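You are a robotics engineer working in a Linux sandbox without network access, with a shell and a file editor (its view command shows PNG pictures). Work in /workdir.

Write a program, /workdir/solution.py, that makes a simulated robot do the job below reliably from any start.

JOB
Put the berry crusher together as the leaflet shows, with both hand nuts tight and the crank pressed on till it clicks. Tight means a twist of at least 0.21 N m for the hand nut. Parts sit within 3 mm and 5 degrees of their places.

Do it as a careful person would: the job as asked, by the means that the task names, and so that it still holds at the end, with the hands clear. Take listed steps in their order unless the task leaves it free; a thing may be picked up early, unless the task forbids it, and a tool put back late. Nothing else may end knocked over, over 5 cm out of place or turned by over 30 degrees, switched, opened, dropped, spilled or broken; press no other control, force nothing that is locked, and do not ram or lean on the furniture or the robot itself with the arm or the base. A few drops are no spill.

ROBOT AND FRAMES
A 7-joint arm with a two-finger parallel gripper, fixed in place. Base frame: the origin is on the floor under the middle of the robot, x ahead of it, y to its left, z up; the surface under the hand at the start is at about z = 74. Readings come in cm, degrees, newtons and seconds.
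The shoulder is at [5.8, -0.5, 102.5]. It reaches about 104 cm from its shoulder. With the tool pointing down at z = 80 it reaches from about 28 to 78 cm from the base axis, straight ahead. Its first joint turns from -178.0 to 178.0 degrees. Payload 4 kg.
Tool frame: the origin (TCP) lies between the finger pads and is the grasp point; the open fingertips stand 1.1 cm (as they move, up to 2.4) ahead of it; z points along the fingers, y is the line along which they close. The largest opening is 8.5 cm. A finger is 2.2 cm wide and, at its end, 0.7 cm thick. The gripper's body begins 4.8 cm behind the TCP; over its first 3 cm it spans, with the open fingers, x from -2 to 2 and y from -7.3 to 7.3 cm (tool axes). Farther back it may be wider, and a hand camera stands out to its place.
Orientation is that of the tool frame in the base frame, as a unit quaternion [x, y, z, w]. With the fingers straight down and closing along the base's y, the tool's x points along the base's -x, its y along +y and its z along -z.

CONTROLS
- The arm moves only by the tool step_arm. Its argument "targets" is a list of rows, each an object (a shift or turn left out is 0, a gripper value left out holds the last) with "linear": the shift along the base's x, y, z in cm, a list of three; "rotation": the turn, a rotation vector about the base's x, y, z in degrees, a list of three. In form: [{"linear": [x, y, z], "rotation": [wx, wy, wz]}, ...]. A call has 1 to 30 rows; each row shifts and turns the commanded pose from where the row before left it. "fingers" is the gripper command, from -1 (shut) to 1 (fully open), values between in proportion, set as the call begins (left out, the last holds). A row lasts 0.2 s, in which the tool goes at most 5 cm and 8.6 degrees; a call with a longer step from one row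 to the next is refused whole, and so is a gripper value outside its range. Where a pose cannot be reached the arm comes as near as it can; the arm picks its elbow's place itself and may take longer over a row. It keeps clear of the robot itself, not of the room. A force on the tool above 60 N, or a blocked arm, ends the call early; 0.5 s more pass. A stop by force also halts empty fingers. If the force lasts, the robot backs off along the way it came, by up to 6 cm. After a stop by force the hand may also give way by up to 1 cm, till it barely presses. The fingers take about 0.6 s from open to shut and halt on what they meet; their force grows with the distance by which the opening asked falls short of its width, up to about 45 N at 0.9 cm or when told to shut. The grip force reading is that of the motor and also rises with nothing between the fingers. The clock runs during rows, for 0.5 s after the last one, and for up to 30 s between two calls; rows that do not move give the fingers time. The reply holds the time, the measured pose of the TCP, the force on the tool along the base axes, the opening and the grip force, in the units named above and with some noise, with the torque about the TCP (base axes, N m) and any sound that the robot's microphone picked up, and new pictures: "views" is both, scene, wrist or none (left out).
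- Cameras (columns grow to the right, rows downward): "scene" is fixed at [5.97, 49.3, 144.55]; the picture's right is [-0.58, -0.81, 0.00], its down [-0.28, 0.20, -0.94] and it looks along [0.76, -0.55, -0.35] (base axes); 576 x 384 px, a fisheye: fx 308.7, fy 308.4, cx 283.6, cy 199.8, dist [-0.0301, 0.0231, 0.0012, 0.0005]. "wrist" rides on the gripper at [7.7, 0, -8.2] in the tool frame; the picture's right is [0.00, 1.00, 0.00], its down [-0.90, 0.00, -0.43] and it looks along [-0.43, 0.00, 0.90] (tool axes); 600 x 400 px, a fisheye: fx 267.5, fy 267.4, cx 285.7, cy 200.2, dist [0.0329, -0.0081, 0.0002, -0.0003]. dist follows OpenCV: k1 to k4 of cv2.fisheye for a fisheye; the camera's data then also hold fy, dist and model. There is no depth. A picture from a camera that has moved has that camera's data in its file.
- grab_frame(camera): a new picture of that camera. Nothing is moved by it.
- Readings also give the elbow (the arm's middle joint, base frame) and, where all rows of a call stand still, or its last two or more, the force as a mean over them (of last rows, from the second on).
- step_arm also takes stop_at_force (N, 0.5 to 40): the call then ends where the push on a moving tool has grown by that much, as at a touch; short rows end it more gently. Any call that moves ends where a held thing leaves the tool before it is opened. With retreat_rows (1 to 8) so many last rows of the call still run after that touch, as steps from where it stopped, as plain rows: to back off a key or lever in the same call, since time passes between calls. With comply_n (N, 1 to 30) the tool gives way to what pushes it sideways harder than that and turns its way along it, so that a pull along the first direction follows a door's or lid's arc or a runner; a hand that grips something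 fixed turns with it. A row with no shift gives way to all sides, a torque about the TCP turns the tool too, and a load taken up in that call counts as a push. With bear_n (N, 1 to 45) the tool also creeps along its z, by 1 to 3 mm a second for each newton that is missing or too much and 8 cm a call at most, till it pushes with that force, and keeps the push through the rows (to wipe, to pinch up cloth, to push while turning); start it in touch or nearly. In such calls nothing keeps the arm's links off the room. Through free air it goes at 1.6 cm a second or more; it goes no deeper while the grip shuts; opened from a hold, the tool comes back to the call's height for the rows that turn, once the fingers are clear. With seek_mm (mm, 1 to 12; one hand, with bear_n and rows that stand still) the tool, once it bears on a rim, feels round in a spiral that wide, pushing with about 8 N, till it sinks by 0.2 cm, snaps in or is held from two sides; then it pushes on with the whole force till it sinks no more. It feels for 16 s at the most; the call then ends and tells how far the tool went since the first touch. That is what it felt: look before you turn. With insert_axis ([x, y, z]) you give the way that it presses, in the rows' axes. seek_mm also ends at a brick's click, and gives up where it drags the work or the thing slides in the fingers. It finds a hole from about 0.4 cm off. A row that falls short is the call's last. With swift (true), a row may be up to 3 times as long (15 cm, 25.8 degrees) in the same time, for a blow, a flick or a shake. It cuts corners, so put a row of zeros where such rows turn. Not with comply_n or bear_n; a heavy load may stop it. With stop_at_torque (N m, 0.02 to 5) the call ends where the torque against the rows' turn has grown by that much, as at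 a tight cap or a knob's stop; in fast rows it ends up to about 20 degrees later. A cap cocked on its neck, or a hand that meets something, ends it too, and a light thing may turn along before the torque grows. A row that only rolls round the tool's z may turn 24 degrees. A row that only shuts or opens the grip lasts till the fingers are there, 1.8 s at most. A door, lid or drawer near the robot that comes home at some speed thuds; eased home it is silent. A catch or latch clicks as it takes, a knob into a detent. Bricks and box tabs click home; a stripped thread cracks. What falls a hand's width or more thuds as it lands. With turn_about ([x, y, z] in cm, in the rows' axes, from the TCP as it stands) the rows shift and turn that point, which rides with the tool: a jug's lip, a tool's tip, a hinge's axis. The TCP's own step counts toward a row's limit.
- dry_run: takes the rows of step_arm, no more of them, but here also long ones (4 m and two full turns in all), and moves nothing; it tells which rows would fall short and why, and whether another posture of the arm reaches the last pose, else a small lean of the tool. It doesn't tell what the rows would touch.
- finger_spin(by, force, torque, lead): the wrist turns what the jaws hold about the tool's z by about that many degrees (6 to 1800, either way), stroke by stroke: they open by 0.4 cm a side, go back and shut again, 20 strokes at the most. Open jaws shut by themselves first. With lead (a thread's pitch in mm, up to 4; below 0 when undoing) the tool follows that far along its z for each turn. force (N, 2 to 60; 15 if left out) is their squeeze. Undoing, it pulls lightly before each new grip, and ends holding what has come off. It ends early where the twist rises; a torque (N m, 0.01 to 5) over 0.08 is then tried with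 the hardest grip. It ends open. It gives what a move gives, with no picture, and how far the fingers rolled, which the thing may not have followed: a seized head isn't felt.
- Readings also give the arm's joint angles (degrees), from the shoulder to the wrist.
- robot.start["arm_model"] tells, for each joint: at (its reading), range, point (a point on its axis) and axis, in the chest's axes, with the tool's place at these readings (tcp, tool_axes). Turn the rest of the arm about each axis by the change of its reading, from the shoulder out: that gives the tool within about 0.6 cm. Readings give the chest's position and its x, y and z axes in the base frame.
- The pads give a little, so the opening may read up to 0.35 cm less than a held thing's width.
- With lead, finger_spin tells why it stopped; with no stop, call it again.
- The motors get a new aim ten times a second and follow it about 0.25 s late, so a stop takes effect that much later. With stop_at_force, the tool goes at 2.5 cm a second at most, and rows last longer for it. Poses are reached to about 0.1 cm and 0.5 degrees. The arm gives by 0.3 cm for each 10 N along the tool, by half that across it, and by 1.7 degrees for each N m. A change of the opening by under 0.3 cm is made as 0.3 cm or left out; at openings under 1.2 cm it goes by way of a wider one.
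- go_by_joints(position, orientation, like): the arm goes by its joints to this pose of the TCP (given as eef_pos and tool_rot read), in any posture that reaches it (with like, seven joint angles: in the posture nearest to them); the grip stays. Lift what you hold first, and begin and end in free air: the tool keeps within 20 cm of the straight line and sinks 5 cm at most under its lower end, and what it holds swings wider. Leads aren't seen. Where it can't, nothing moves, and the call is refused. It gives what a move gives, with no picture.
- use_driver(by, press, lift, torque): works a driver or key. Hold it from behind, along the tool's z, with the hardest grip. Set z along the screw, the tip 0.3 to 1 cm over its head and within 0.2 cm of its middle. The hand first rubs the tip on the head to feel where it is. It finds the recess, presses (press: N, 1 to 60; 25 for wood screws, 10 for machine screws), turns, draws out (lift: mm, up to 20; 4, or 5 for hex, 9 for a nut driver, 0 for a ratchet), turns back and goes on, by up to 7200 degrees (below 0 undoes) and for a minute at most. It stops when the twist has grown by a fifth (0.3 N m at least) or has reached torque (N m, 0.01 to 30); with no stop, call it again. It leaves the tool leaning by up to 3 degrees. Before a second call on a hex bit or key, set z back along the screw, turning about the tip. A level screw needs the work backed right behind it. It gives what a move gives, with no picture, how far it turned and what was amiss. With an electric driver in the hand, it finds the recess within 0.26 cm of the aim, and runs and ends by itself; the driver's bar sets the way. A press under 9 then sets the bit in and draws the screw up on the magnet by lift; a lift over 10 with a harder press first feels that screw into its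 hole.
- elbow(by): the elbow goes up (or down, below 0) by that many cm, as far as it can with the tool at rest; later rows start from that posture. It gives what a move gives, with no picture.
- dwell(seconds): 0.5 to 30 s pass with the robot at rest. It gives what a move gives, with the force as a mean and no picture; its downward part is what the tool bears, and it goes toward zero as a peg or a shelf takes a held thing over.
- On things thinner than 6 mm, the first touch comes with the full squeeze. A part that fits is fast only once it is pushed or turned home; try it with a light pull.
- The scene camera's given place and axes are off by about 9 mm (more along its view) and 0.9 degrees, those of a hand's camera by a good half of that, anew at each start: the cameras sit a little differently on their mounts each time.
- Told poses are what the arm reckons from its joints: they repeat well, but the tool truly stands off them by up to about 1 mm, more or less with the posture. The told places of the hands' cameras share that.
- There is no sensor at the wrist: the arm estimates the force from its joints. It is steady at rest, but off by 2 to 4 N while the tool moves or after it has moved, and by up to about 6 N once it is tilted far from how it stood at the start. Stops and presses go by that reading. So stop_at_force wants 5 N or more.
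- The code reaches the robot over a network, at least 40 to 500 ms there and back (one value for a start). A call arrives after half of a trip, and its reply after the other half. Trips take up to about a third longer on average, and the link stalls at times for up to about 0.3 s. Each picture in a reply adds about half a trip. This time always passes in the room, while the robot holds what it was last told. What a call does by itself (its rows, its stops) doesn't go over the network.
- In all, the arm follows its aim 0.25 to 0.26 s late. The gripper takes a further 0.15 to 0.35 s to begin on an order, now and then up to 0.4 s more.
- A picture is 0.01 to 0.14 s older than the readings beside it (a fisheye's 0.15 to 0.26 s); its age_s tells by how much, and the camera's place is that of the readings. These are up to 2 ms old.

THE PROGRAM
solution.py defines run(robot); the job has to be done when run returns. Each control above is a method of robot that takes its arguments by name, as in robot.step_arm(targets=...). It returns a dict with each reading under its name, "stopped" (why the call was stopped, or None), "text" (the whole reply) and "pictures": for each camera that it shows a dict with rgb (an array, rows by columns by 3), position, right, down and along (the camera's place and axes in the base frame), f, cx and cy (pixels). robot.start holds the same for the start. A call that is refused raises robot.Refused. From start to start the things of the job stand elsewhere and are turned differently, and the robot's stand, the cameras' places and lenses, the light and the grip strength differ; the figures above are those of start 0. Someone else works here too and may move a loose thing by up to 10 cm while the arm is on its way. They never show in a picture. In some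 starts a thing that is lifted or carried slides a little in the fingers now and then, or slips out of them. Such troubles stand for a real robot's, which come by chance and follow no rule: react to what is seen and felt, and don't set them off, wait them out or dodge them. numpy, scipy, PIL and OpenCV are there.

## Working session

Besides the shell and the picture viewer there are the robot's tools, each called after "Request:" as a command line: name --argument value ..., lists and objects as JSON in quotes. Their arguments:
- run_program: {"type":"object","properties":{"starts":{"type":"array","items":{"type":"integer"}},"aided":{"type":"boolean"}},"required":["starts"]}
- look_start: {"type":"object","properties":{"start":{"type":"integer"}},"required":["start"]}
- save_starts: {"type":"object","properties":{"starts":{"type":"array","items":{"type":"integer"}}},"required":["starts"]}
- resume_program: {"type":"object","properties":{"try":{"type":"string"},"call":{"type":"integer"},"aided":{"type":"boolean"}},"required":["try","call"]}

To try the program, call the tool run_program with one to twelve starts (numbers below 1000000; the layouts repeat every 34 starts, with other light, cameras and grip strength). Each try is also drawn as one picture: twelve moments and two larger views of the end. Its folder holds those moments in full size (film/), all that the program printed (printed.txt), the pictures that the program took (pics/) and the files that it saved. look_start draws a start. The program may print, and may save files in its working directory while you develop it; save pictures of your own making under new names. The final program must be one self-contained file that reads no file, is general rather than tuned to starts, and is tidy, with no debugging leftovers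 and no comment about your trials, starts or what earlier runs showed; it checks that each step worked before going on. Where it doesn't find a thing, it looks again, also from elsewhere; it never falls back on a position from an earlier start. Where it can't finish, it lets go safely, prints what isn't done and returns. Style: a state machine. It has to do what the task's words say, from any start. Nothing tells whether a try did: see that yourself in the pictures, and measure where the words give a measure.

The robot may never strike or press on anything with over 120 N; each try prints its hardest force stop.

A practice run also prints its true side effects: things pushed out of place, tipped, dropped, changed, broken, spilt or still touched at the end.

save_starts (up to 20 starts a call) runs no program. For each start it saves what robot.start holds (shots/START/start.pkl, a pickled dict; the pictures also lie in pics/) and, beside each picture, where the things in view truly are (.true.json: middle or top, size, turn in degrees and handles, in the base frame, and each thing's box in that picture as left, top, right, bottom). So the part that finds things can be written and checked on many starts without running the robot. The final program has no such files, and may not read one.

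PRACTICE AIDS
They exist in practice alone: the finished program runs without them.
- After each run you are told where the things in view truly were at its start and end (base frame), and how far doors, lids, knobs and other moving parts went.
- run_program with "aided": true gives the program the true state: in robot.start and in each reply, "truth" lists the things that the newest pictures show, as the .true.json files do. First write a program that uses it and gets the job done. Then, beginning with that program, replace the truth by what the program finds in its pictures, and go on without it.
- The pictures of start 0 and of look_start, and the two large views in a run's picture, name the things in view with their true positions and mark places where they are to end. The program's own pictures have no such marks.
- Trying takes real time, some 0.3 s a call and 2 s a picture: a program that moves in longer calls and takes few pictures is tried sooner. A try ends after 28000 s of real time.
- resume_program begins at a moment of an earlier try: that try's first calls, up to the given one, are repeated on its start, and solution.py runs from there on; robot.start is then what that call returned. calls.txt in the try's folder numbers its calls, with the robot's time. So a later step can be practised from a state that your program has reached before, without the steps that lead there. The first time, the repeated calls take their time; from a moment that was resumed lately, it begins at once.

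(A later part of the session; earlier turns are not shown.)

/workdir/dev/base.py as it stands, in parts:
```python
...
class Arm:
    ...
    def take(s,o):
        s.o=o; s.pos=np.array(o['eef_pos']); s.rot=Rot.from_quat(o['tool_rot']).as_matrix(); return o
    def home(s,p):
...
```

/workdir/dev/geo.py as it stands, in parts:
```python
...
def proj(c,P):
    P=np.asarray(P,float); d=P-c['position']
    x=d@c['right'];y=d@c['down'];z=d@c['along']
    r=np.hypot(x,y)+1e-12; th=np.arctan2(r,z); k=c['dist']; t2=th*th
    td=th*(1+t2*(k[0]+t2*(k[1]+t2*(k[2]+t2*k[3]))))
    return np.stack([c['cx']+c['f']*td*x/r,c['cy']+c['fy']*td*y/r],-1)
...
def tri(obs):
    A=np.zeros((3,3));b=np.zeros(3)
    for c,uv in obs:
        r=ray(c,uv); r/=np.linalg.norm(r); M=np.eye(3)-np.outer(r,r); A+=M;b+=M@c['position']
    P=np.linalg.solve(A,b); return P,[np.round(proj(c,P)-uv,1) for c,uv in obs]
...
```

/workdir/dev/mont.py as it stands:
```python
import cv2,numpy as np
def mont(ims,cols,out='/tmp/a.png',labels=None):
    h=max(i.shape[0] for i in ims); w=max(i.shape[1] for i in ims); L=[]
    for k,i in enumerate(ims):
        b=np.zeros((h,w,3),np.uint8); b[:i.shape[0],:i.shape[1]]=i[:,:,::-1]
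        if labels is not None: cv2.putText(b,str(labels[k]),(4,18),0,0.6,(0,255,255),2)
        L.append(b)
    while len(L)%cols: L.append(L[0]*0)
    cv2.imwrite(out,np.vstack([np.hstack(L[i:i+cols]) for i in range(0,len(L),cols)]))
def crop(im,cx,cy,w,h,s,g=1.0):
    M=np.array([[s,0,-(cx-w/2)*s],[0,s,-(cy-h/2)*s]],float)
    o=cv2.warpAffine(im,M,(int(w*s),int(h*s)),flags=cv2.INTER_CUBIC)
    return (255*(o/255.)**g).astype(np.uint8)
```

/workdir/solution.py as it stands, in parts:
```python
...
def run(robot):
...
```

View /tmp/a.png

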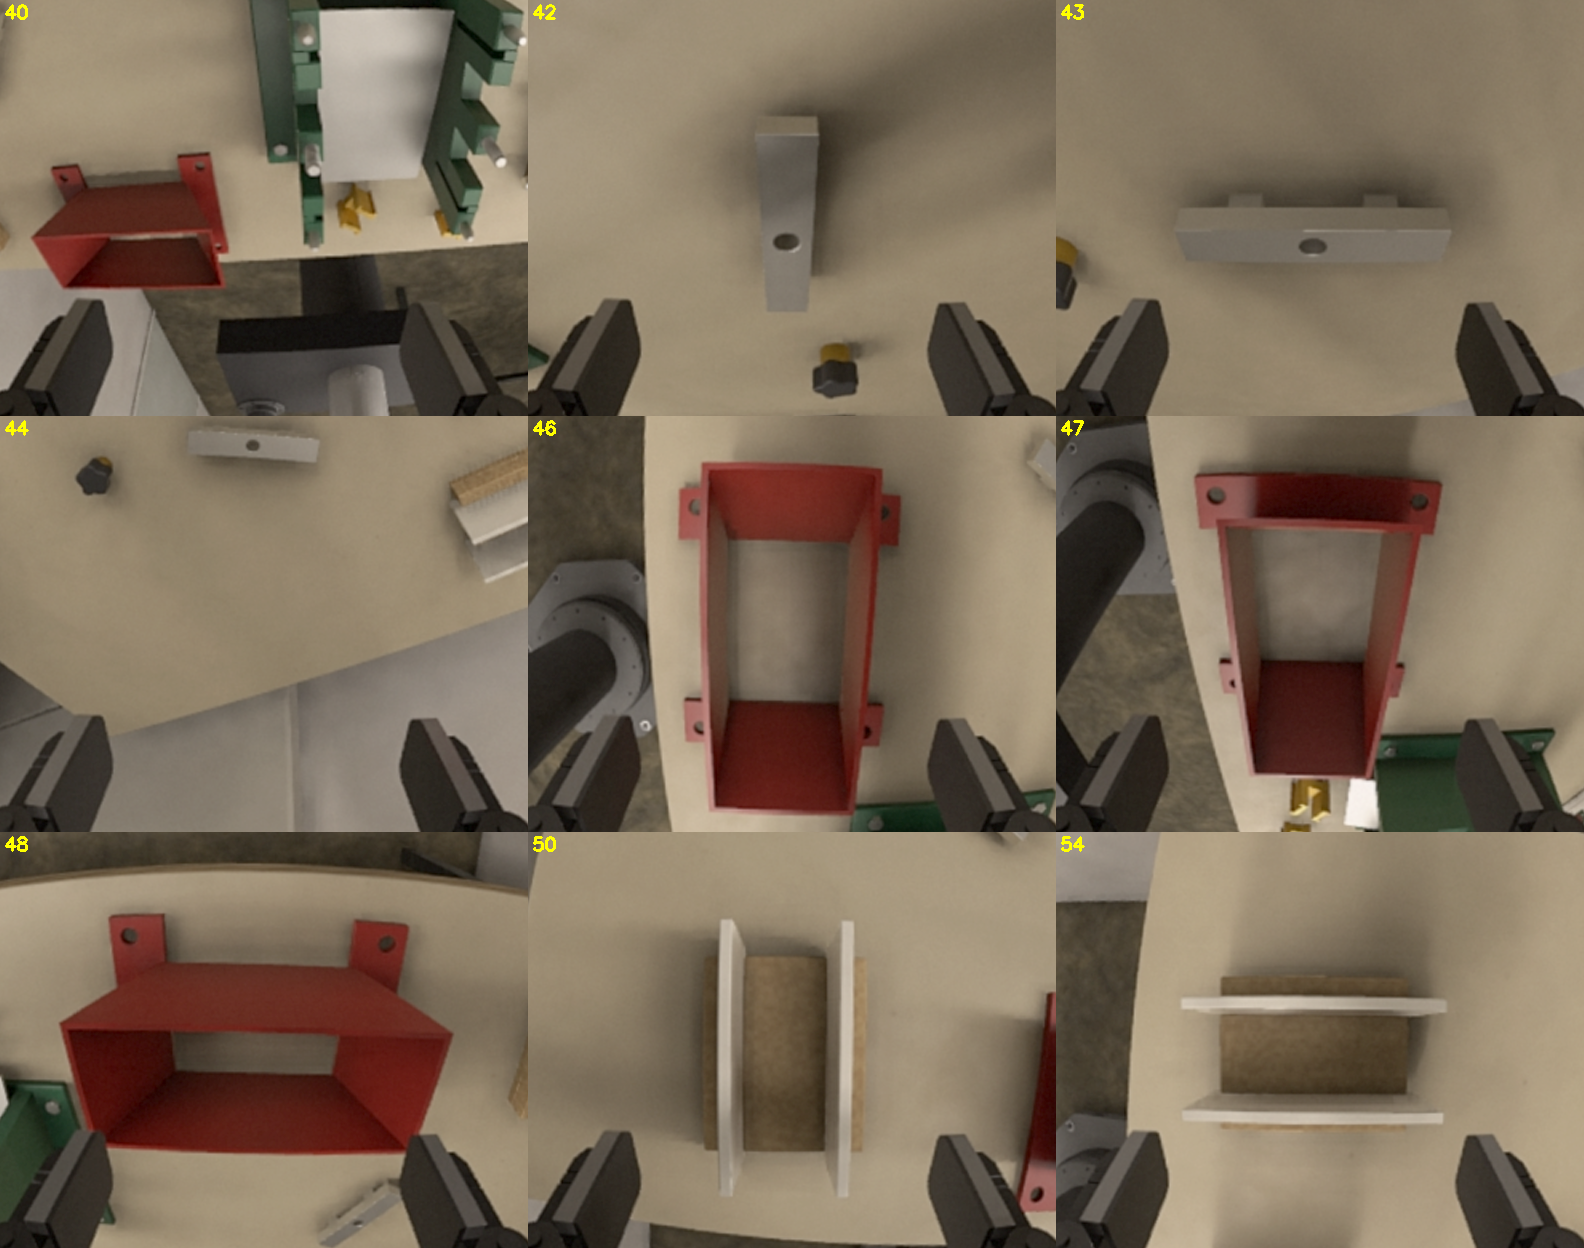

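```bash
cd /workdir
python3 -c "
import sys; sys.path.insert(0,'dev')
from geo import *; from mont import *
from scipy.optimize import least_squares
from scipy.spatial.transform import Rotation as Rot
np.set_printoptions(suppress=True,precision=2)
L=pickle.load(open('runs/007_start9/survey.pkl','rb'))
off={0:(0,0),2:(620,0),3:(1240,0),5:(0,580),8:(620,580),9:(1240,580)}
P={'baseRr':{2:(765,93),3:(1380,50),0:(150,310)},'baseRf':{2:(1074,93),3:(1699,48),0:(226,58)},
'baseLf':{8:(774,642),9:(1387,600),0:(494,163)},'baseLr':{8:(1085,645),9:(1715,604)},
'wRr_out':{2:(704,180),3:(1340,212),5:(432,684),9:(1697,938)},'wRf_out':{2:(1129,175),3:(1732,213),5:(425,1068),9:(1400,938)},
'wRr_in':{2:(706,208),3:(1348,234),5:(400,684)},
'wLr_out':{5:(137,685),8:(1149,715),9:(1756,765),2:(742,434)},'wLf_out':{5:(138,1065),8:(714,712),9:(1347,765),2:(1091,435)},
'studR':{2:(913,198),3:(1533,257),5:(428,885),8:(930,1004),0:(192,290)},'studL':{2:(915,455),5:(133,882),8:(932,727),9:(1552,805)},
'pinRf':{2:(1113,202),5:(415,1059),0:(247,118),8:(764,992)},'pinLf':{8:(727,733),9:(1366,797),5:(146,1056)},
'nRr_bot1':{3:(1453,165),9:(1615,878)},'nRr_bot2':{3:(1509,165),9:(1570,878)},
'chute_fR':{0:(301,55),5:(366,1038),8:(757,874)},'chute_fL':{0:(453,117),5:(207,1036),2:(1085,320)},'chute_rL':{5:(198,754),2:(806,343),0:(352,376)},
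'grLr':{2:(811,353),3:(1445,287)},'boltRf':{0:(232,90),2:(1045,113),3:(1668,72)},'boltRr':{0:(167,298),2:(792,113),3:(1409,71)}}
def cam(i,m):
    c=dict(L[i]['cam']); B=np.array([c['right'],c['down'],c['along']]).T
    c['position']=c['position']+B@m[:3]; B=B@Rot.from_rotvec(m[3:6],degrees=True).as_matrix(); c['right'],c['down'],c['along']=B.T; return c
def res(m,pr=False):
    cs={i:cam(i,m) for i in off}; r=[]
    for k,ob in P.items():
        X,e=tri([(cs[i],np.array([131+(p[0]-off[i][0])/2,45+(p[1]-off[i][1])/2])) for i,p in ob.items()])
        e=[proj(cs[i],X)-np.array([131+(p[0]-off[i][0])/2,45+(p[1]-off[i][1])/2]) for i,p in ob.items()]
        r+=e
        if pr: print(k,X,np.abs(e).max().round(1))
    return np.r_[np.ravel(r),m]
s=least_squares(res,np.zeros(6),loss='soft_l1',diff_step=1e-4); print(s.x); res(s.x,True)
"
```

```text
[ 0.12  0.1   0.16  0.17  0.4  -0.21]
baseRr [67.26 -6.49 74.55] 0.3
baseRf [50.48 -6.43 74.4 ] 0.6
baseLf [50.65 10.49 74.55] 0.6
baseLr [67.41 10.34 74.59] 0.2
wRr_out [66.87 -3.9  85.13] 1.6
wRf_out [51.03 -3.9  85.15] 1.2
wRr_in [66.83 -2.71 85.12] 0.5
wLr_out [66.89  7.76 85.3 ] 1.2
wLf_out [51.22  7.88 85.43] 2.0
studR [58.95 -3.29 87.14] 1.1
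studL [59.02  7.22 87.17] 0.7
pinRf [52.13 -3.22 86.64] 0.7
pinLf [52.22  7.25 86.68] 0.4
nRr_bot1 [62.73 -3.37 81.29] 0.0
nRr_bot2 [60.18 -3.33 81.32] 0.2
chute_fR [49.06 -2.47 76.29] 0.7
chute_fL [49.06  6.7  75.9 ] 1.0
chute_rL [65.02  6.54 78.77] 0.5
grLr [64.68  6.76 79.51] 0.0
boltRf [52.17 -5.32 75.28] 0.5
boltRr [65.63 -5.43 75.32] 0.6
```

```bash
mkdir -p /workdir/src; cd /workdir; cat > src/a_geometry.py <<'EOF'
import itertools
import math

import cv2
import numpy as np
from scipy.spatial import ConvexHull
from scipy.spatial.transform import Rotation

# Units: cm, degrees, newtons. A pose is a 4 x 4 matrix.
X, Y, Z = np.eye(3)


# ------------------------------------------------------------------ geometry

def wrap(angle, period=360.0):
    return (angle + period / 2) % period - period / 2


def unit(v):
    return v / (np.linalg.norm(v, axis=-1, keepdims=True) + 1e-12)


def rot(vector):
    return Rotation.from_rotvec(np.asarray(vector, float), degrees=True).as_matrix()


def rotvec(matrix):
    return Rotation.from_matrix(matrix[:3, :3]).as_rotvec(degrees=True)


def pose(position=(0, 0, 0), turn=0.0):
    """A pose from a position and either a rotation matrix or a yaw."""
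    T = np.eye(4)
    T[:3, :3] = turn if np.ndim(turn) == 2 else rot(Z * turn)
    T[:3, 3] = position
    return T


def inv(T):
    return pose(-T[:3, :3].T @ T[:3, 3], T[:3, :3].T)


def apply(T, points):
    return np.asarray(points, float) @ T[:3, :3].T + T[:3, 3]


def bearing_of(v):
    return math.degrees(math.atan2(v[1], v[0]))


def yaw_of(T):
    return bearing_of(T[:3, 0])


def tilt_of(T):
    return math.degrees(math.acos(min(1.0, max(-1.0, T[2, 2]))))


def nudged(T, d):
    """T shifted by d[:3] and turned by d[3:] about its own origin, in the outer axes."""
    return pose(T[:3, 3] + d[:3], rot(d[3:]) @ T[:3, :3])


def apart(A, B):
    """Distance and angle between two poses."""
    return np.linalg.norm(A[:3, 3] - B[:3, 3]), np.linalg.norm(rotvec(inv(A) @ B))


# -------------------------------------------------------------- solid models

def box(x0, x1, y0, y1, z0, z1):
    return np.array(list(itertools.product((x0, x1), (y0, y1), (z0, z1))), float)


def prism(outline, axis, low, high):
    return np.array([np.insert(np.array(p, float), axis, h) for h in (low, high) for p in outline])


def lathe(profile, axis=2, at=(0, 0), sides=24):
    """A convex solid of revolution from (radius, height) pairs."""
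    angles = np.arange(sides) * 2 * math.pi / sides
    return np.array([np.insert([at[0] + r * math.cos(a), at[1] + r * math.sin(a)], axis, h)
                     for r, h in profile for a in angles])


def mirrored(points, sx=1, sy=1):
    return points * np.array([sx, sy, 1.0])


class Model:
    """A union of coloured convex solids, with sample points on its edges and faces."""

    def __init__(self, solids, holes=(), step=0.25):
        self.vertices = np.vstack([v for _, v in solids])
        self.centre = (self.vertices.min(0) + self.vertices.max(0)) / 2
        self.radius = np.linalg.norm(self.vertices - self.centre, axis=1).max()
        self.planes, edges, faces, first = [], [], [], 0
        for colour, v in solids:
            hull = ConvexHull(v)
            equations = hull.equations
            _, keep = np.unique(equations.round(4) + 0.0, axis=0, return_index=True)
            self.planes.append(equations[keep])
            for f, corners in enumerate(hull.simplices):
                faces += self._face_samples(v[corners], equations[f, :3], colour, 1.6 * step)
                for k, g in enumerate(hull.neighbors[f]):
                    if g > f and equations[f, :3] @ equations[g, :3] < 0.9999:
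                        i, j = np.delete(corners, k)
                        count = max(1, round(np.linalg.norm(v[i] - v[j]) / step))
                        edges += [(first + i, first + j, (n + 0.5) / count, *equations[f, :3], *equations[g, :3])
                                  for n in range(count)]
            first += len(v)
        self.first_plane = np.cumsum([0] + [len(p) for p in self.planes[:-1]])
        self.planes = np.vstack(self.planes)
        self._keep_outer_edges(np.array(edges))
        for centre, normal, radius in holes:
            self._add_hole(np.array(centre, float), np.array(normal, float), radius)
        points, normals = np.array([f[0] for f in faces]), np.array([f[1] for f in faces])
        outer = ~self.contains(points + 0.02 * normals)
        self.face_points, self.face_normals = points[outer], normals[outer]
        self.face_colours = np.array([f[2] for f in faces])[outer]

    @staticmethod
    def _face_samples(triangle, normal, colour, step):
        a, b, c = triangle
        rng = np.random.default_rng(int(abs(triangle.sum() + normal @ [1, 2, 3]) * 1e4))
        count = int(np.linalg.norm(np.cross(b - a, c - a)) / 2 / step ** 2 + rng.random())
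        return [(w @ triangle, normal, colour) for w in rng.dirichlet([1, 1, 1], count)]

    def _keep_outer_edges(self, edges):
        a, b = self.vertices[edges[:, 0].astype(int)], self.vertices[edges[:, 1].astype(int)]
        points, n1, n2 = a + (b - a) * edges[:, 2:3], edges[:, 3:6], edges[:, 6:9]
        keep = ~(self.contains(points + 0.03 * n1 - 0.005 * n2) | self.contains(points + 0.03 * n2 - 0.005 * n1))
        self.edge_ends = edges[keep, :3]
        self.points, self.tangents = points[keep], unit(b - a)[keep]
        self.n1, self.n2 = n1[keep], n2[keep]
        self.sharp = np.sum(self.n1 * self.n2, axis=1) < 0.6

    def _add_hole(self, centre, normal, radius, count=16):
        u = unit(np.cross(normal, [0.3, 0.5, 0.8]))
        angles = np.arange(count)[:, None] * 2 * math.pi / count
        radial = np.cos(angles) * u + np.sin(angles) * np.cross(normal, u)
        self.points = np.vstack([self.points, centre + radius * radial])
        self.tangents = np.vstack([self.tangents, np.cross(normal, radial)])
        self.n1 = np.vstack([self.n1, np.tile(normal, (count, 1))])
        self.n2 = np.vstack([self.n2, np.tile(-normal * 1e-3, (count, 1))])
        self.sharp = np.r_[self.sharp, np.ones(count, bool)]

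    def depth(self, points):
        """Roughly the signed distance to the model, below zero inside."""
        side = points @ self.planes[:, :3].T + self.planes[:, 3]
        return np.maximum.reduceat(side, self.first_plane, axis=1).min(axis=1)

    def contains(self, points):
        return self.depth(points) < 0

    def hides(self, points, eye, grow=-0.004):
        """Which of the lines from the points to the eye pass through the model."""
        line = eye - points
        share = np.clip(np.sum((self.centre - points) * line, axis=1) / np.sum(line * line, axis=1), 0, 1)
        hidden = np.linalg.norm(points + share[:, None] * line - self.centre, axis=1) < self.radius + abs(grow)
        if hidden.any():
            start = (points[hidden] @ self.planes[:, :3].T + self.planes[:, 3] - grow).astype(np.float32)
            slope = (self.planes[:, :3] @ eye + self.planes[:, 3] - grow).astype(np.float32) - start
            slope[np.abs(slope) < 1e-9] = 1e-9
            t = -start / slope
            enter = np.maximum.reduceat(np.where(slope < 0, t, 0), self.first_plane, axis=1)
            leave = np.minimum.reduceat(np.where(slope > 0, t, 1), self.first_plane, axis=1)
            hidden[hidden] = (np.maximum(enter, 0) < np.minimum(leave, 1)).any(axis=1)
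        return hidden

    def edges_seen_from(self, eye):
        """Indices of the visible edge samples, and which of them lie on an outline."""
        towards = unit(eye - self.points)
        f1, f2 = np.sum(towards * self.n1, axis=1), np.sum(towards * self.n2, axis=1)
        outline = f1 * f2 < 0
        crease = self.sharp & (np.minimum(f1, f2) > 0.08)
        index = np.flatnonzero((outline | crease) & (np.abs(np.sum(towards * self.tangents, axis=1)) < 0.96))
        index = index[~self.hides(self.points[index], eye)]
        return index, outline[index]

    def faces_seen_from(self, eye):
        index = np.flatnonzero(np.sum(unit(eye - self.face_points) * self.face_normals, axis=1) > 0.1)
        return index[~self.hides(self.face_points[index], eye)]


EOF
cat > dev/dims.py <<'EOF'
"""dev: fit dims + poses + mount to the survey pictures"""
import sys,pickle; sys.path.insert(0,'/workdir/dev')
exec(open('/workdir/src/a_geometry.py').read())
from mont import *
import geo
np.set_printoptions(suppress=True,precision=3,linewidth=180)
def camT(c): return pose(c['position'],np.array([c['right'],c['down'],c['along']]).T)
def toolT(o): return pose(o['eef_pos'],Rotation.from_quat(o['tool_rot']).as_matrix())
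def projl(c,d):
    x,y,z=d[...,0],d[...,1],d[...,2]
    r=np.hypot(x,y)+1e-12; th=np.arctan2(r,z); k=c['dist']; t2=th*th
    td=th*(1+t2*(k[0]+t2*(k[1]+t2*(k[2]+t2*k[3]))))
    return np.stack([c['cx']+c['f']*td*x/r,c['cy']+c['fy']*td*y/r],-1)
GRIP=Model([('k',mirrored(b,1,s)) for s in (1,-1) for b in (box(-1.3,1.3,4.1,5.3,-3,1.3),box(-2.2,2.2,1,7.5,-9,-2.3))],step=3)
def measure(img,uv,n,R):
    t=np.stack([-n[:,1],n[:,0]],1); s=np.arange(-R-1,R+1.01,0.5)
    acc=0
    for a in (-1,0,1):
        p=(uv[:,None]+s[None,:,None]*n[:,None]+a*t[:,None]).astype(np.float32)
        acc=acc+cv2.remap(img,p[...,0],p[...,1],cv2.INTER_CUBIC)/3
    g=np.linalg.norm(acc[:,2:]-acc[:,:-2],axis=2); s=s[1:-1]
    pk=(g[:,1:-1]>=g[:,:-2])&(g[:,1:-1]>g[:,2:])
    sc=np.where(pk,g[:,1:-1]*np.exp(-0.5*(s[1:-1]/(0.7*R))**2),0); k=sc.argmax(1)+1; i=np.arange(len(k))
    a,b,c=g[i,k-1],g[i,k],g[i,k+1]; d=s[k]+0.25*(a-c)/np.minimum(a-2*b+c,-1e-6)
    return d,np.where(pk.any(1),b,0)
def fitdims(L,ids,build,dims,T,mount,free,dofs=(0,1,5),fitmount=False,Rs=(6,4,3,2,2,2),pervw=0,step=0.2,verbose=True,intool=False,grip=True):
    dims=dict(dims); mount=mount.copy(); off={i:np.zeros(6) for i in ids}
    imgs={i:cv2.GaussianBlur(L[i]['cam']['rgb'].astype(np.float32),(0,0),0.5) for i in ids}
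    for R in Rs:
        b=build(dims); M=Model(b[0],b[1],step)
        def pts(dd):
            bb=build(dd); V=np.vstack([v for _,v in bb[0]]); e=M.edge_ends; A=V[e[:,0].astype(int)];B=V[e[:,1].astype(int)]
            P=A+(B-A)*e[:,2:3]
            ex=[]
            for ce,no,ra in bb[1]:
                no=np.array(no,float);u=unit(np.cross(no,[0.3,0.5,0.8])); an=np.arange(16)[:,None]*2*math.pi/16
                ex.append(np.array(ce)+ra*(np.cos(an)*u+np.sin(an)*np.cross(no,u)))
            return np.vstack([P]+ex)
        dP=[(pts({**dims,k:dims[k]+1e-3})-M.points)/1e-3 for k in free]
        NP=len(dofs)+len(free)+(6 if fitmount else 0)+(3*len(ids) if pervw else 0)
        Js=[];ds=[];ws=[]
        for vi,i in enumerate(ids):
            c=L[i]['cam']; C0=camT(c)
            def rel(T_,m_,o_=off[i]): return inv(nudged(C0,o_)@m_)@T_
            E=rel(T,mount); eye=inv(E)[:3,3]
            idx,outl=M.edges_seen_from(eye); P=M.points[idx]
            TT=inv(toolT(L[i]['o']))
            ok=~GRIP.hides(apply(TT@T,P),apply(TT@T,eye),0.1) if grip else np.ones(len(P),bool)
            uv=projl(c,apply(E,P)); ok&=(uv[:,0]>20)&(uv[:,0]<560)&(uv[:,1]>8)&(uv[:,1]<392)
            idx,outl,P,uv=idx[ok],outl[ok],P[ok],uv[ok]
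            if not len(idx): continue
            t=unit(projl(c,apply(E,P+0.01*M.tangents[idx]))-uv); n=np.stack([t[:,1],-t[:,0]],1)
            d,g=measure(imgs[i],uv,n,R)
            J=np.zeros((len(d),NP)); col=0; f=lambda E_,P_: np.sum((projl(c,apply(E_,P_))-uv)*n,1)/1e-3
            for k in dofs: J[:,col]=f(rel(nudged(T,np.eye(6)[k]*1e-3),mount),P); col+=1
            for q in dP: J[:,col]=f(E,P+1e-3*q[idx]); col+=1
            if fitmount:
                for k in range(6): J[:,col]=f(rel(T,nudged(mount,np.eye(6)[k]*1e-3)),P); col+=1
            if pervw:
                for k in range(3): J[:,col+3*vi+k]=f(rel(T,mount,off[i]+np.eye(6)[k]*1e-3),P)
            Js.append(J);ds.append(d);ws.append(np.clip((g-3)/15,0,1)*np.where(outl,1,0.3))
        J=np.vstack(Js);d=np.concatenate(ds);w=np.concatenate(ws); x=np.zeros(NP)
        pri=np.full(NP,1e-1); p0=np.zeros(NP)
        if pervw: pri[-3*len(ids):]=1/pervw**2*3; p0[-3*len(ids):]=-np.concatenate([off[i][:3] for i in ids])
        for it in range(8):
            r=d-J@x; ww=w/(1+(r/max(0.4,R/4))**2)**2
            H=J.T@(J*ww[:,None])+np.diag(pri); x=np.linalg.solve(H,J.T@(ww*d)+pri*p0)
        dd=np.zeros(6); dd[list(dofs)]=x[:len(dofs)]; T=nudged(T,dd); col=len(dofs)
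        for k in free: dims[k]+=x[col]; col+=1
        if fitmount: mount=nudged(mount,x[col:col+6]); col+=6
        if pervw:
            for vi,i in enumerate(ids): off[i][:3]+=x[col+3*vi:col+3*vi+3]
    if verbose:
        print('med res',np.median(abs(r[w>0.5])).round(3),'n',len(r),'pose',T[:3,3],rotvec(T),'mount',mount[:3,3],rotvec(mount))
        print({k:round(float(dims[k]),3) for k in free})
    return dims,T,mount,off
def overlay(l,M,T,mount,box_=(286,190,300,240,3),o=None):
    c=l['cam']; E=inv(nudged(camT(c),np.zeros(6) if o is None else o)@mount)@T; idx,outl=M.edges_seen_from(inv(E)[:3,3]); uv=projl(c,apply(E,M.points[idx]))
    cx,cy,w,h,s=box_
    if cx is None: cx,cy=uv.mean(0)
    im=crop(c['rgb'],cx,cy,w,h,s,0.75)
    for p,ou in zip(uv,outl):
        q=(p-[cx-w/2,cy-h/2])*s; cv2.circle(im,(int(q[0]*8),int(q[1]*8)),8,(255,0,255) if ou else (0,200,255),-1,cv2.LINE_AA,3)
    return im
EOF
cat > dev/fit_frame.py <<'EOF'
from dims import *
L=pickle.load(open('/workdir/runs/007_start9/survey.pkl','rb'))
def frame(d):
    g=type('D',(),d); S=[('green',box(-g.bx,g.bx,-g.by,g.by,0,g.bt))]
    for sy in (1,-1):
        P=[box(-g.wx,g.wx,g.yi,g.yo,g.bt,g.gz),box(-g.g0,g.g0,g.yi,g.yo,g.gz,g.nz),
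           prism([(-g.n0,g.nz),(g.n0,g.nz),(g.n0,g.top-g.ch),(g.n0-g.cw,g.top),(g.cw-g.n0,g.top),(-g.n0,g.top-g.ch)],1,g.yi,g.yo)]
        S+=[('green',mirrored(p,1,sy)) for p in P]
        S.append(('steel',lathe([(g.sr,g.top),(g.sr,g.sz-0.15),(g.sr-0.1,g.sz)],2,(0,sy*g.sy))))
        for sx in (1,-1):
            P=[prism([(g.n1,g.nz),(g.g0,g.nz),(g.g0,g.top-g.ch),(g.g0-g.cw,g.top),(g.n1+g.cw,g.top),(g.n1,g.top-g.ch)],1,g.yi,g.yo),
               box(g.g0,g.g1,g.gy,g.yo,g.gz,g.gt),prism([(g.g1,g.gz),(g.wx,g.gz),(g.wx,g.top),(g.g1+g.cw,g.top),(g.g1,g.top-g.ch)],1,g.yi,g.yo)]
            S+=[('green',mirrored(p,sx,sy)) for p in P]
            S.append(('steel',lathe([(g.pr,g.top),(g.pr,g.pz1),(g.pr2,g.pz)],2,(sx*g.px,sy*g.sy))))
            S.append(('steel',lathe([(g.br,g.bt),(g.br,g.bz)],2,(sx*g.bpx,sy*g.bpy),6)))
    S.append(('steel',prism([(g.cx0,g.cz0),(g.cx1,g.cz1),(g.cx1,g.cz1-0.2),(g.cx0,g.cz0-0.2)],1,-g.cy,g.cy)))
    return S,[]
d=dict(bx=8.4,by=8.4,bt=0.6,wx=7.9,yi=4.6,yo=5.9,top=11.2,nz=7.4,n0=1.15,n1=3.65,g0=5.3,g1=5.9,gz=5.5,gy=5.3,gt=11.1,ch=0.4,cw=0.1,sr=0.4,sz=13.2,sy=5.26,pr=0.4,pr2=0.25,pz1=12.1,pz=12.65,px=6.8,br=0.6,bz=1.1,bpx=6.8,bpy=7.3,cx0=-9.9,cz0=2.1,cx1=6.1,cz1=4.8,cy=4.55)
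if __name__=='__main__':
    T=pose([58.97,1.97,74],-0.3); m=pose([0.12,0.1,0.16],rot([0.17,0.4,-0.21]))
    ids=list(range(19))
    d,T,m,off=fitdims(L,ids,frame,d,T,m,[k for k in d if k not in('bt','ch','cw')],dofs=(0,1,2,3,4,5),fitmount=True,Rs=(5,4,3,2,2))
    d,T,m,off=fitdims(L,ids,frame,d,T,m,[k for k in d if k not in('bt','ch')],dofs=(0,1,2,3,4,5),fitmount=True,Rs=(2,2,2),pervw=0.05)
    for i in ids: print(i,off[i][:3],L[i]['cam']['position']-apply(toolT(L[i]['o']),[7.7,0,-8.27]))
    pickle.dump((d,T,m,off),open('/tmp/frame.pkl','wb'))
    M=Model(*frame(d))
    mont([overlay(L[i],M,T,m,(286,190,260,200,3.5),off[i]) for i in (2,14)],2)
EOF
cd dev; time python3 fit_frame.py
```

```text
med res 0.213 n 24483 pose [58.972  1.975 74.271] [ 0.033  0.139 -0.033] mount [ 0.069  0.058 -0.059] [-0.029  0.629 -0.547]
{'bx': 8.469, 'by': 8.567, 'wx': 7.976, 'yi': 4.607, 'yo': 5.99, 'top': 10.985, 'nz': 7.684, 'n0': 1.054, 'n1': 3.654, 'g0': 5.241, 'g1': 5.762, 'gz': 5.502, 'gy': 5.23, 'gt': 11.08, 'sr': 0.394, 'sz': 13.179, 'sy': 5.295, 'pr': 0.402, 'pr2': 0.199, 'pz1': 12.04, 'pz': 12.473, 'px': 6.903, 'br': 0.584, 'bz': 1.05, 'bpx': 6.799, 'bpy': 7.384, 'cx0': -10.006, 'cz0': 1.799, 'cx1': 6.024, 'cz1': 4.745, 'cy': 4.605}
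med res 0.142 n 23350 pose [58.969  1.972 74.289] [ 0.013  0.129 -0.044] mount [ 0.071  0.063 -0.054] [-0.039  0.623 -0.557]
{'bx': 8.46, 'by': 8.561, 'wx': 7.974, 'yi': 4.6, 'yo': 5.988, 'top': 10.96, 'nz': 7.674, 'n0': 1.045, 'n1': 3.654, 'g0': 5.233, 'g1': 5.758, 'gz': 5.51, 'gy': 5.229, 'gt': 11.073, 'cw': 0.003, 'sr': 0.398, 'sz': 13.172, 'sy': 5.295, 'pr': 0.403, 'pr2': 0.199, 'pz1': 12.044, 'pz': 12.469, 'px': 6.894, 'br': 0.583, 'bz': 1.072, 'bpx': 6.788, 'bpy': 7.382, 'cx0': -9.98, 'cz0': 1.823, 'cx1': 6.019, 'cz1': 4.764, 'cy': 4.6}
0 [ 0.029 -0.025  0.019] [ 0.049 -0.018 -0.005]
1 [ 0.003 -0.001  0.02 ] [ 0.073 -0.019 -0.002]
2 [ 0.006 -0.033 -0.003] [ 0.053  0.008 -0.021]
3 [-0.03   0.003  0.002] [0.084 0.017 0.042]
4 [-0.002 -0.013 -0.01 ] [ 0.04 -0.01 -0.03]
5 [ 0.03   0.019 -0.004] [ 0.074 -0.055  0.024]
6 [ 0.009  0.013 -0.011] [ 0.06  -0.036 -0.006]
7 [-0.016 -0.015 -0.015] [ 0.053 -0.039 -0.023]
8 [ 0.008  0.014 -0.015] [ 0.03 -0.07 -0.01]
9 [-0.012  0.017  0.014] [ 0.069 -0.129 -0.011]
10 [0.028 0.016 0.01 ] [ 0.036 -0.091 -0.009]
11 [ 0.01  -0.01   0.014] [ 0.065 -0.023  0.002]
12 [-0.007 -0.01  -0.011] [ 0.041 -0.007 -0.012]
13 [-0.003  0.01  -0.02 ] [ 0.041 -0.047  0.028]
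14 [-0.02   0.012  0.039] [ 0.054 -0.09  -0.035]
15 [ 0.005 -0.007  0.001] [ 0.033 -0.087 -0.001]
16 [-0.005  0.009 -0.003] [ 0.031 -0.045 -0.007]
17 [ 0.001  0.009 -0.025] [ 0.021 -0.045  0.003]
18 [-0.034 -0.007 -0.001] [ 0.05   0.047 -0.008]
real	0m9.318s
user	0m15.208s
sys	0m0.812s
```

View /tmp/a.png

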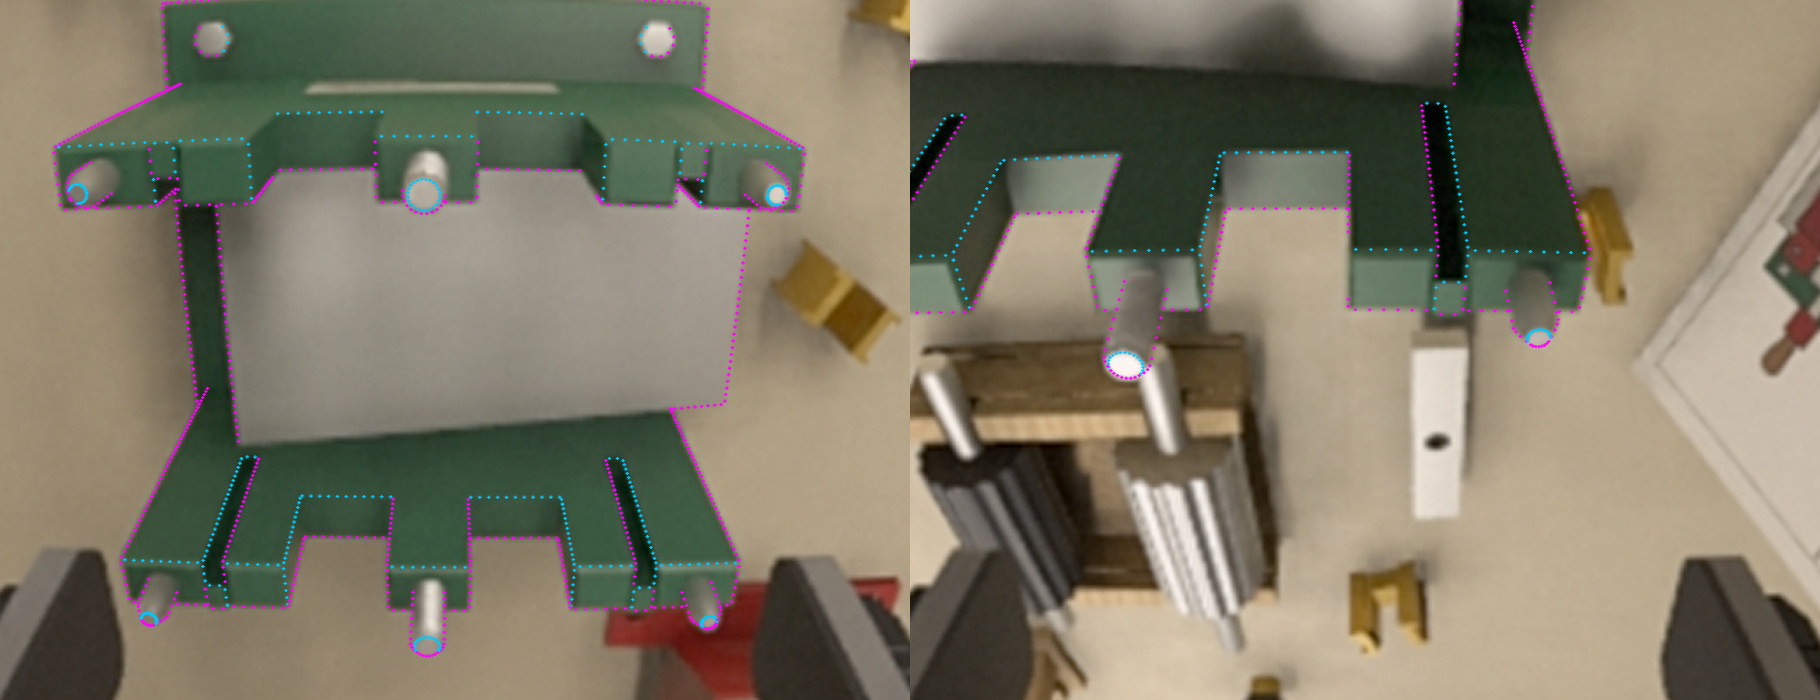

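```bash
cd /workdir/dev; cat > fit_parts.py <<'EOF'
from dims import *
L=pickle.load(open('/workdir/runs/007_start9/survey.pkl','rb'))
_,_,m,_=pickle.load(open('/tmp/frame.pkl','rb'))
Z0=74.03
def bearing(d):
    g=type('D',(),d); S=[('brass',box(-g.bx,g.bx,-g.yi,g.yi,g.b0,g.fl))]
    for sy in (1,-1):
        S.append(('brass',mirrored(prism([(g.yi,0),(g.yo,0),(g.yo,g.h),(g.yc,g.h),(g.yi,g.hc)],0,-g.xi,g.xi),1,sy)))
        for sx in (1,-1): S.append(('brass',mirrored(prism([(g.yi,g.f0),(g.yf,g.f0),(g.yf,g.h),(g.yc,g.h),(g.yi,g.hc)],0,g.xi,g.xo),sx,sy)))
    return S,[]
def keeper(d):
    g=type('D',(),d); S=[('steel',box(-g.x,g.x,-g.y,g.y,g.z0,g.h))]
    for sy in (1,-1): S.append(('steel',mirrored(box(-g.fx,g.fx,g.f0,g.f1,0,g.z0),1,sy)))
    return S,[((0,0,g.h),(0,0,1),g.r)]
def roller(d):
    g=type('D',(),d)
    return [('steel',lathe([(g.R,-g.l),(g.R,g.l)],1,(0,g.z))),('steel',lathe([(g.r-0.1,-g.e0),(g.r,0.15-g.e0),(g.r,g.e1-0.15),(g.r-0.1,g.e1)],1,(0,g.z)))],[]
def cradle(d):
    g=type('D',(),d); S=[('wood',box(-g.bx,g.bx,-g.by,g.by,0,g.bt))]
    for sy in (1,-1):
        S.append(('wood',mirrored(box(-g.x,g.x,g.yi,g.yo,g.bt,g.nz),1,sy))); S.append(('wood',mirrored(box(-g.n0,g.n0,g.yi,g.yo,g.nz,g.h),1,sy)))
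        for sx in (1,-1): S.append(('wood',mirrored(box(g.n1,g.x,g.yi,g.yo,g.nz,g.h),sx,sy)))
    return S,[]
def crank(d):
    g=type('D',(),d)
    return [('red',lathe([(g.R,g.x0),(g.R,g.x1)],0,(0,g.z))),('red',box(g.xa,g.x1,-g.w,g.w,g.za,g.z)),('wood',lathe([(g.r0,g.x1),(g.r1,g.xk),(g.r1*0.97,g.xk2),(g.r2,g.xe)],0,(0,g.zk))),
      ('wood',box(g.p0,g.p1,-g.pw,g.pw,g.bt,g.pz)),('wood',box(g.p0,g.p1,g.cw,g.pw,g.pz,g.ph)),('wood',box(g.p0,g.p1,-g.pw,-g.cw,g.pz,g.ph)),('wood',box(g.b0,g.b1,-g.bw,g.bw,0,g.bt))],[((g.x0,0,g.z),(-1,0,0),g.rb)]
def hopper(d):
    g=type('D',(),d); S=[]
    for s in (1,-1):
        S.append(('red',mirrored(prism([(-g.x0,g.z0),(g.x0,g.z0),(g.x1,g.h),(-g.x1,g.h)],1,g.yi,g.yo),1,s)))
        S.append(('red',mirrored(prism([(g.x0-g.t,g.z0),(g.x0,g.z0),(g.x1,g.h),(g.x1-g.t,g.h)],1,-g.yi,g.yi),s,1)))
        S.append(('red',mirrored(box(g.f0,g.f1,-g.fy,g.fy,0,g.ft),s,1)))
    return S,[((sx*g.px,sy*g.py,g.ft),(0,0,1),g.r) for sx in (1,-1) for sy in (1,-1)]
def boards(d):
    g=type('D',(),d)
    return [('white',mirrored(box(-g.l,g.l,g.y0,g.y1,g.z0,g.h),1,s)) for s in (1,-1)]+[('wood',box(-g.bx,g.bx,-g.by,g.by,0,g.bh))],[]
def nut(d):
    g=type('D',(),d); S=[('brass',lathe([(g.rc,0),(g.rc,g.z0)]))]
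    pts=[]
    for k in range(5):
        a=k*2*math.pi/5; u=np.array([math.cos(a),math.sin(a)]); v=np.array([-u[1],u[0]])
        o=[(0,0),(g.rv*math.cos(math.pi/5),-g.rv*math.sin(math.pi/5)),(g.r1,-g.w1),(g.r2,-g.w2),(g.R,0),(g.r2,g.w2),(g.r1,g.w1),(g.rv*math.cos(math.pi/5),g.rv*math.sin(math.pi/5))]
        S.append(('black',prism([p[0]*u+p[1]*v for p in o],2,g.z0,g.h)))
    return S,[]
J={'bearing':(bearing,dict(bx=0.75,yi=0.65,b0=0.01,fl=1.0,yo=1.25,h=3.4,yc=0.8,hc=2.9,xi=0.72,xo=1.0,yf=1.55,f0=0.01),pose([43.8,-7.2,Z0],76),[19,20,21,22,0,12,2,8],['b0','f0']),
'keeper':(keeper,dict(x=0.9,y=4.6,z0=1.1,h=1.9,fx=0.6,f0=1.8,f1=2.9,r=0.45),pose([64.5,32.7,Z0],-123),[41,42,43,44],[]),
'roller':(roller,dict(R=2.2,l=4.4,r=0.6,e0=10.2,e1=8.2,z=3.2),pose([56.85,-20.8,Z0],3),[23,24,25,26,27,28,29],['e1']),
'idle':(roller,dict(R=2.2,l=4.4,r=0.6,e0=8.2,e1=8.2,z=3.2),pose([49.3,-21.2,Z0],3),[23,24,25,29,30,8],['e1']),
'cradle':(cradle,dict(bx=6.2,by=6.2,bt=0.5,x=6.2,yi=4.7,yo=5.9,nz=2.6,n0=3.1,n1=4.5,h=3.6),pose([53.2,-21,Z0],3),[23,24,25,26,27,28,29,30],[]),
'crank':(crank,dict(R=1.3,x0=-1.5,x1=1.5,z=8.3,xa=0.9,w=0.8,za=1.6,r0=0.75,r1=1.0,xk=4.2,xk2=4.8,r2=0.65,xe=5.3,zk=2.6,p0=-1.5,p1=0.4,pw=2.6,cw=1.35,pz=7.0,ph=7.8,b0=-2.8,b1=3.2,bw=3,bt=0.5,rb=0.62),pose([44.22,-39.0,Z0],-83),[31,32,33,34,35,36],['x0','xk2']),
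'hopper':(hopper,dict(x0=5.3,x1=8.5,z0=0.1,h=7.2,yi=3.5,yo=3.8,t=0.3,f0=5.2,f1=8,fy=6.4,ft=0.4,px=6.9,py=5.3,r=0.45),pose([45.6,23.7,Z0],89),[40,46,47,48,49],[]),
'boards':(boards,dict(l=5.2,y0=1.95,y1=2.45,z0=0.8,h=6.35,bx=4.5,by=3.7,bh=2.4),pose([47.2,46.2,Z0],5),[50,51,52,53,54],['z0']),
'nut':(nut,dict(rc=0.8,z0=1.2,h=2.7,rv=1.1,r1=1.2,w1=0.35,r2=1.36,w2=0.2,R=1.42),pose([57.9,-41,Z0],-166),[38,39,33,34],[]),
}
if __name__=='__main__':
  ims=[]
  for name in sys.argv[1:]:
    b,d,T,ids,fix=J[name]; print('==',name)
    d,T,_,off=fitdims(L,ids,b,d,T,m,[],Rs=(8,6,4),step=0.12,verbose=False)
    d,T,_,off=fitdims(L,ids,b,d,T,m,[k for k in d if k not in fix],Rs=(7,5,4,3,2,2),pervw=0.02,step=0.12)
    M=Model(*b(d),step=0.15); w=min(330,M.radius*2*267/14); ims+=[overlay(L[i],M,T,m,(None,None,w,w,460/w),off[i]) for i in ids[:4]]
  mont(ims,4)
EOF
python3 fit_parts.py bearing keeper nut
```

```text
== bearing
med res 0.234 n 1945 pose [43.798 -7.174 74.03 ] [ 0.     0.    75.485] mount [ 0.071  0.063 -0.054] [-0.039  0.623 -0.557]
{'bx': 0.695, 'yi': 0.821, 'fl': 1.242, 'yo': 1.264, 'h': 3.475, 'yc': 0.838, 'hc': 3.167, 'xi': 0.748, 'xo': 0.993, 'yf': 1.558}
== keeper
med res 0.119 n 1059 pose [64.491 32.681 74.03 ] [  -0.      -0.    -122.822] mount [ 0.071  0.063 -0.054] [-0.039  0.623 -0.557]
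{'x': 0.902, 'y': 4.584, 'z0': 1.048, 'h': 2.005, 'fx': 0.417, 'f0': 1.839, 'f1': 3.007, 'r': 0.461}
== nut
med res 0.127 n 374 pose [ 57.941 -40.963  74.03 ] [  -0.      -0.    -165.988] mount [ 0.071  0.063 -0.054] [-0.039  0.623 -0.557]
{'rc': 0.828, 'z0': 1.494, 'h': 2.707, 'rv': 1.068, 'r1': 1.482, 'w1': 0.091, 'r2': 1.314, 'w2': 0.227, 'R': 1.377}
```

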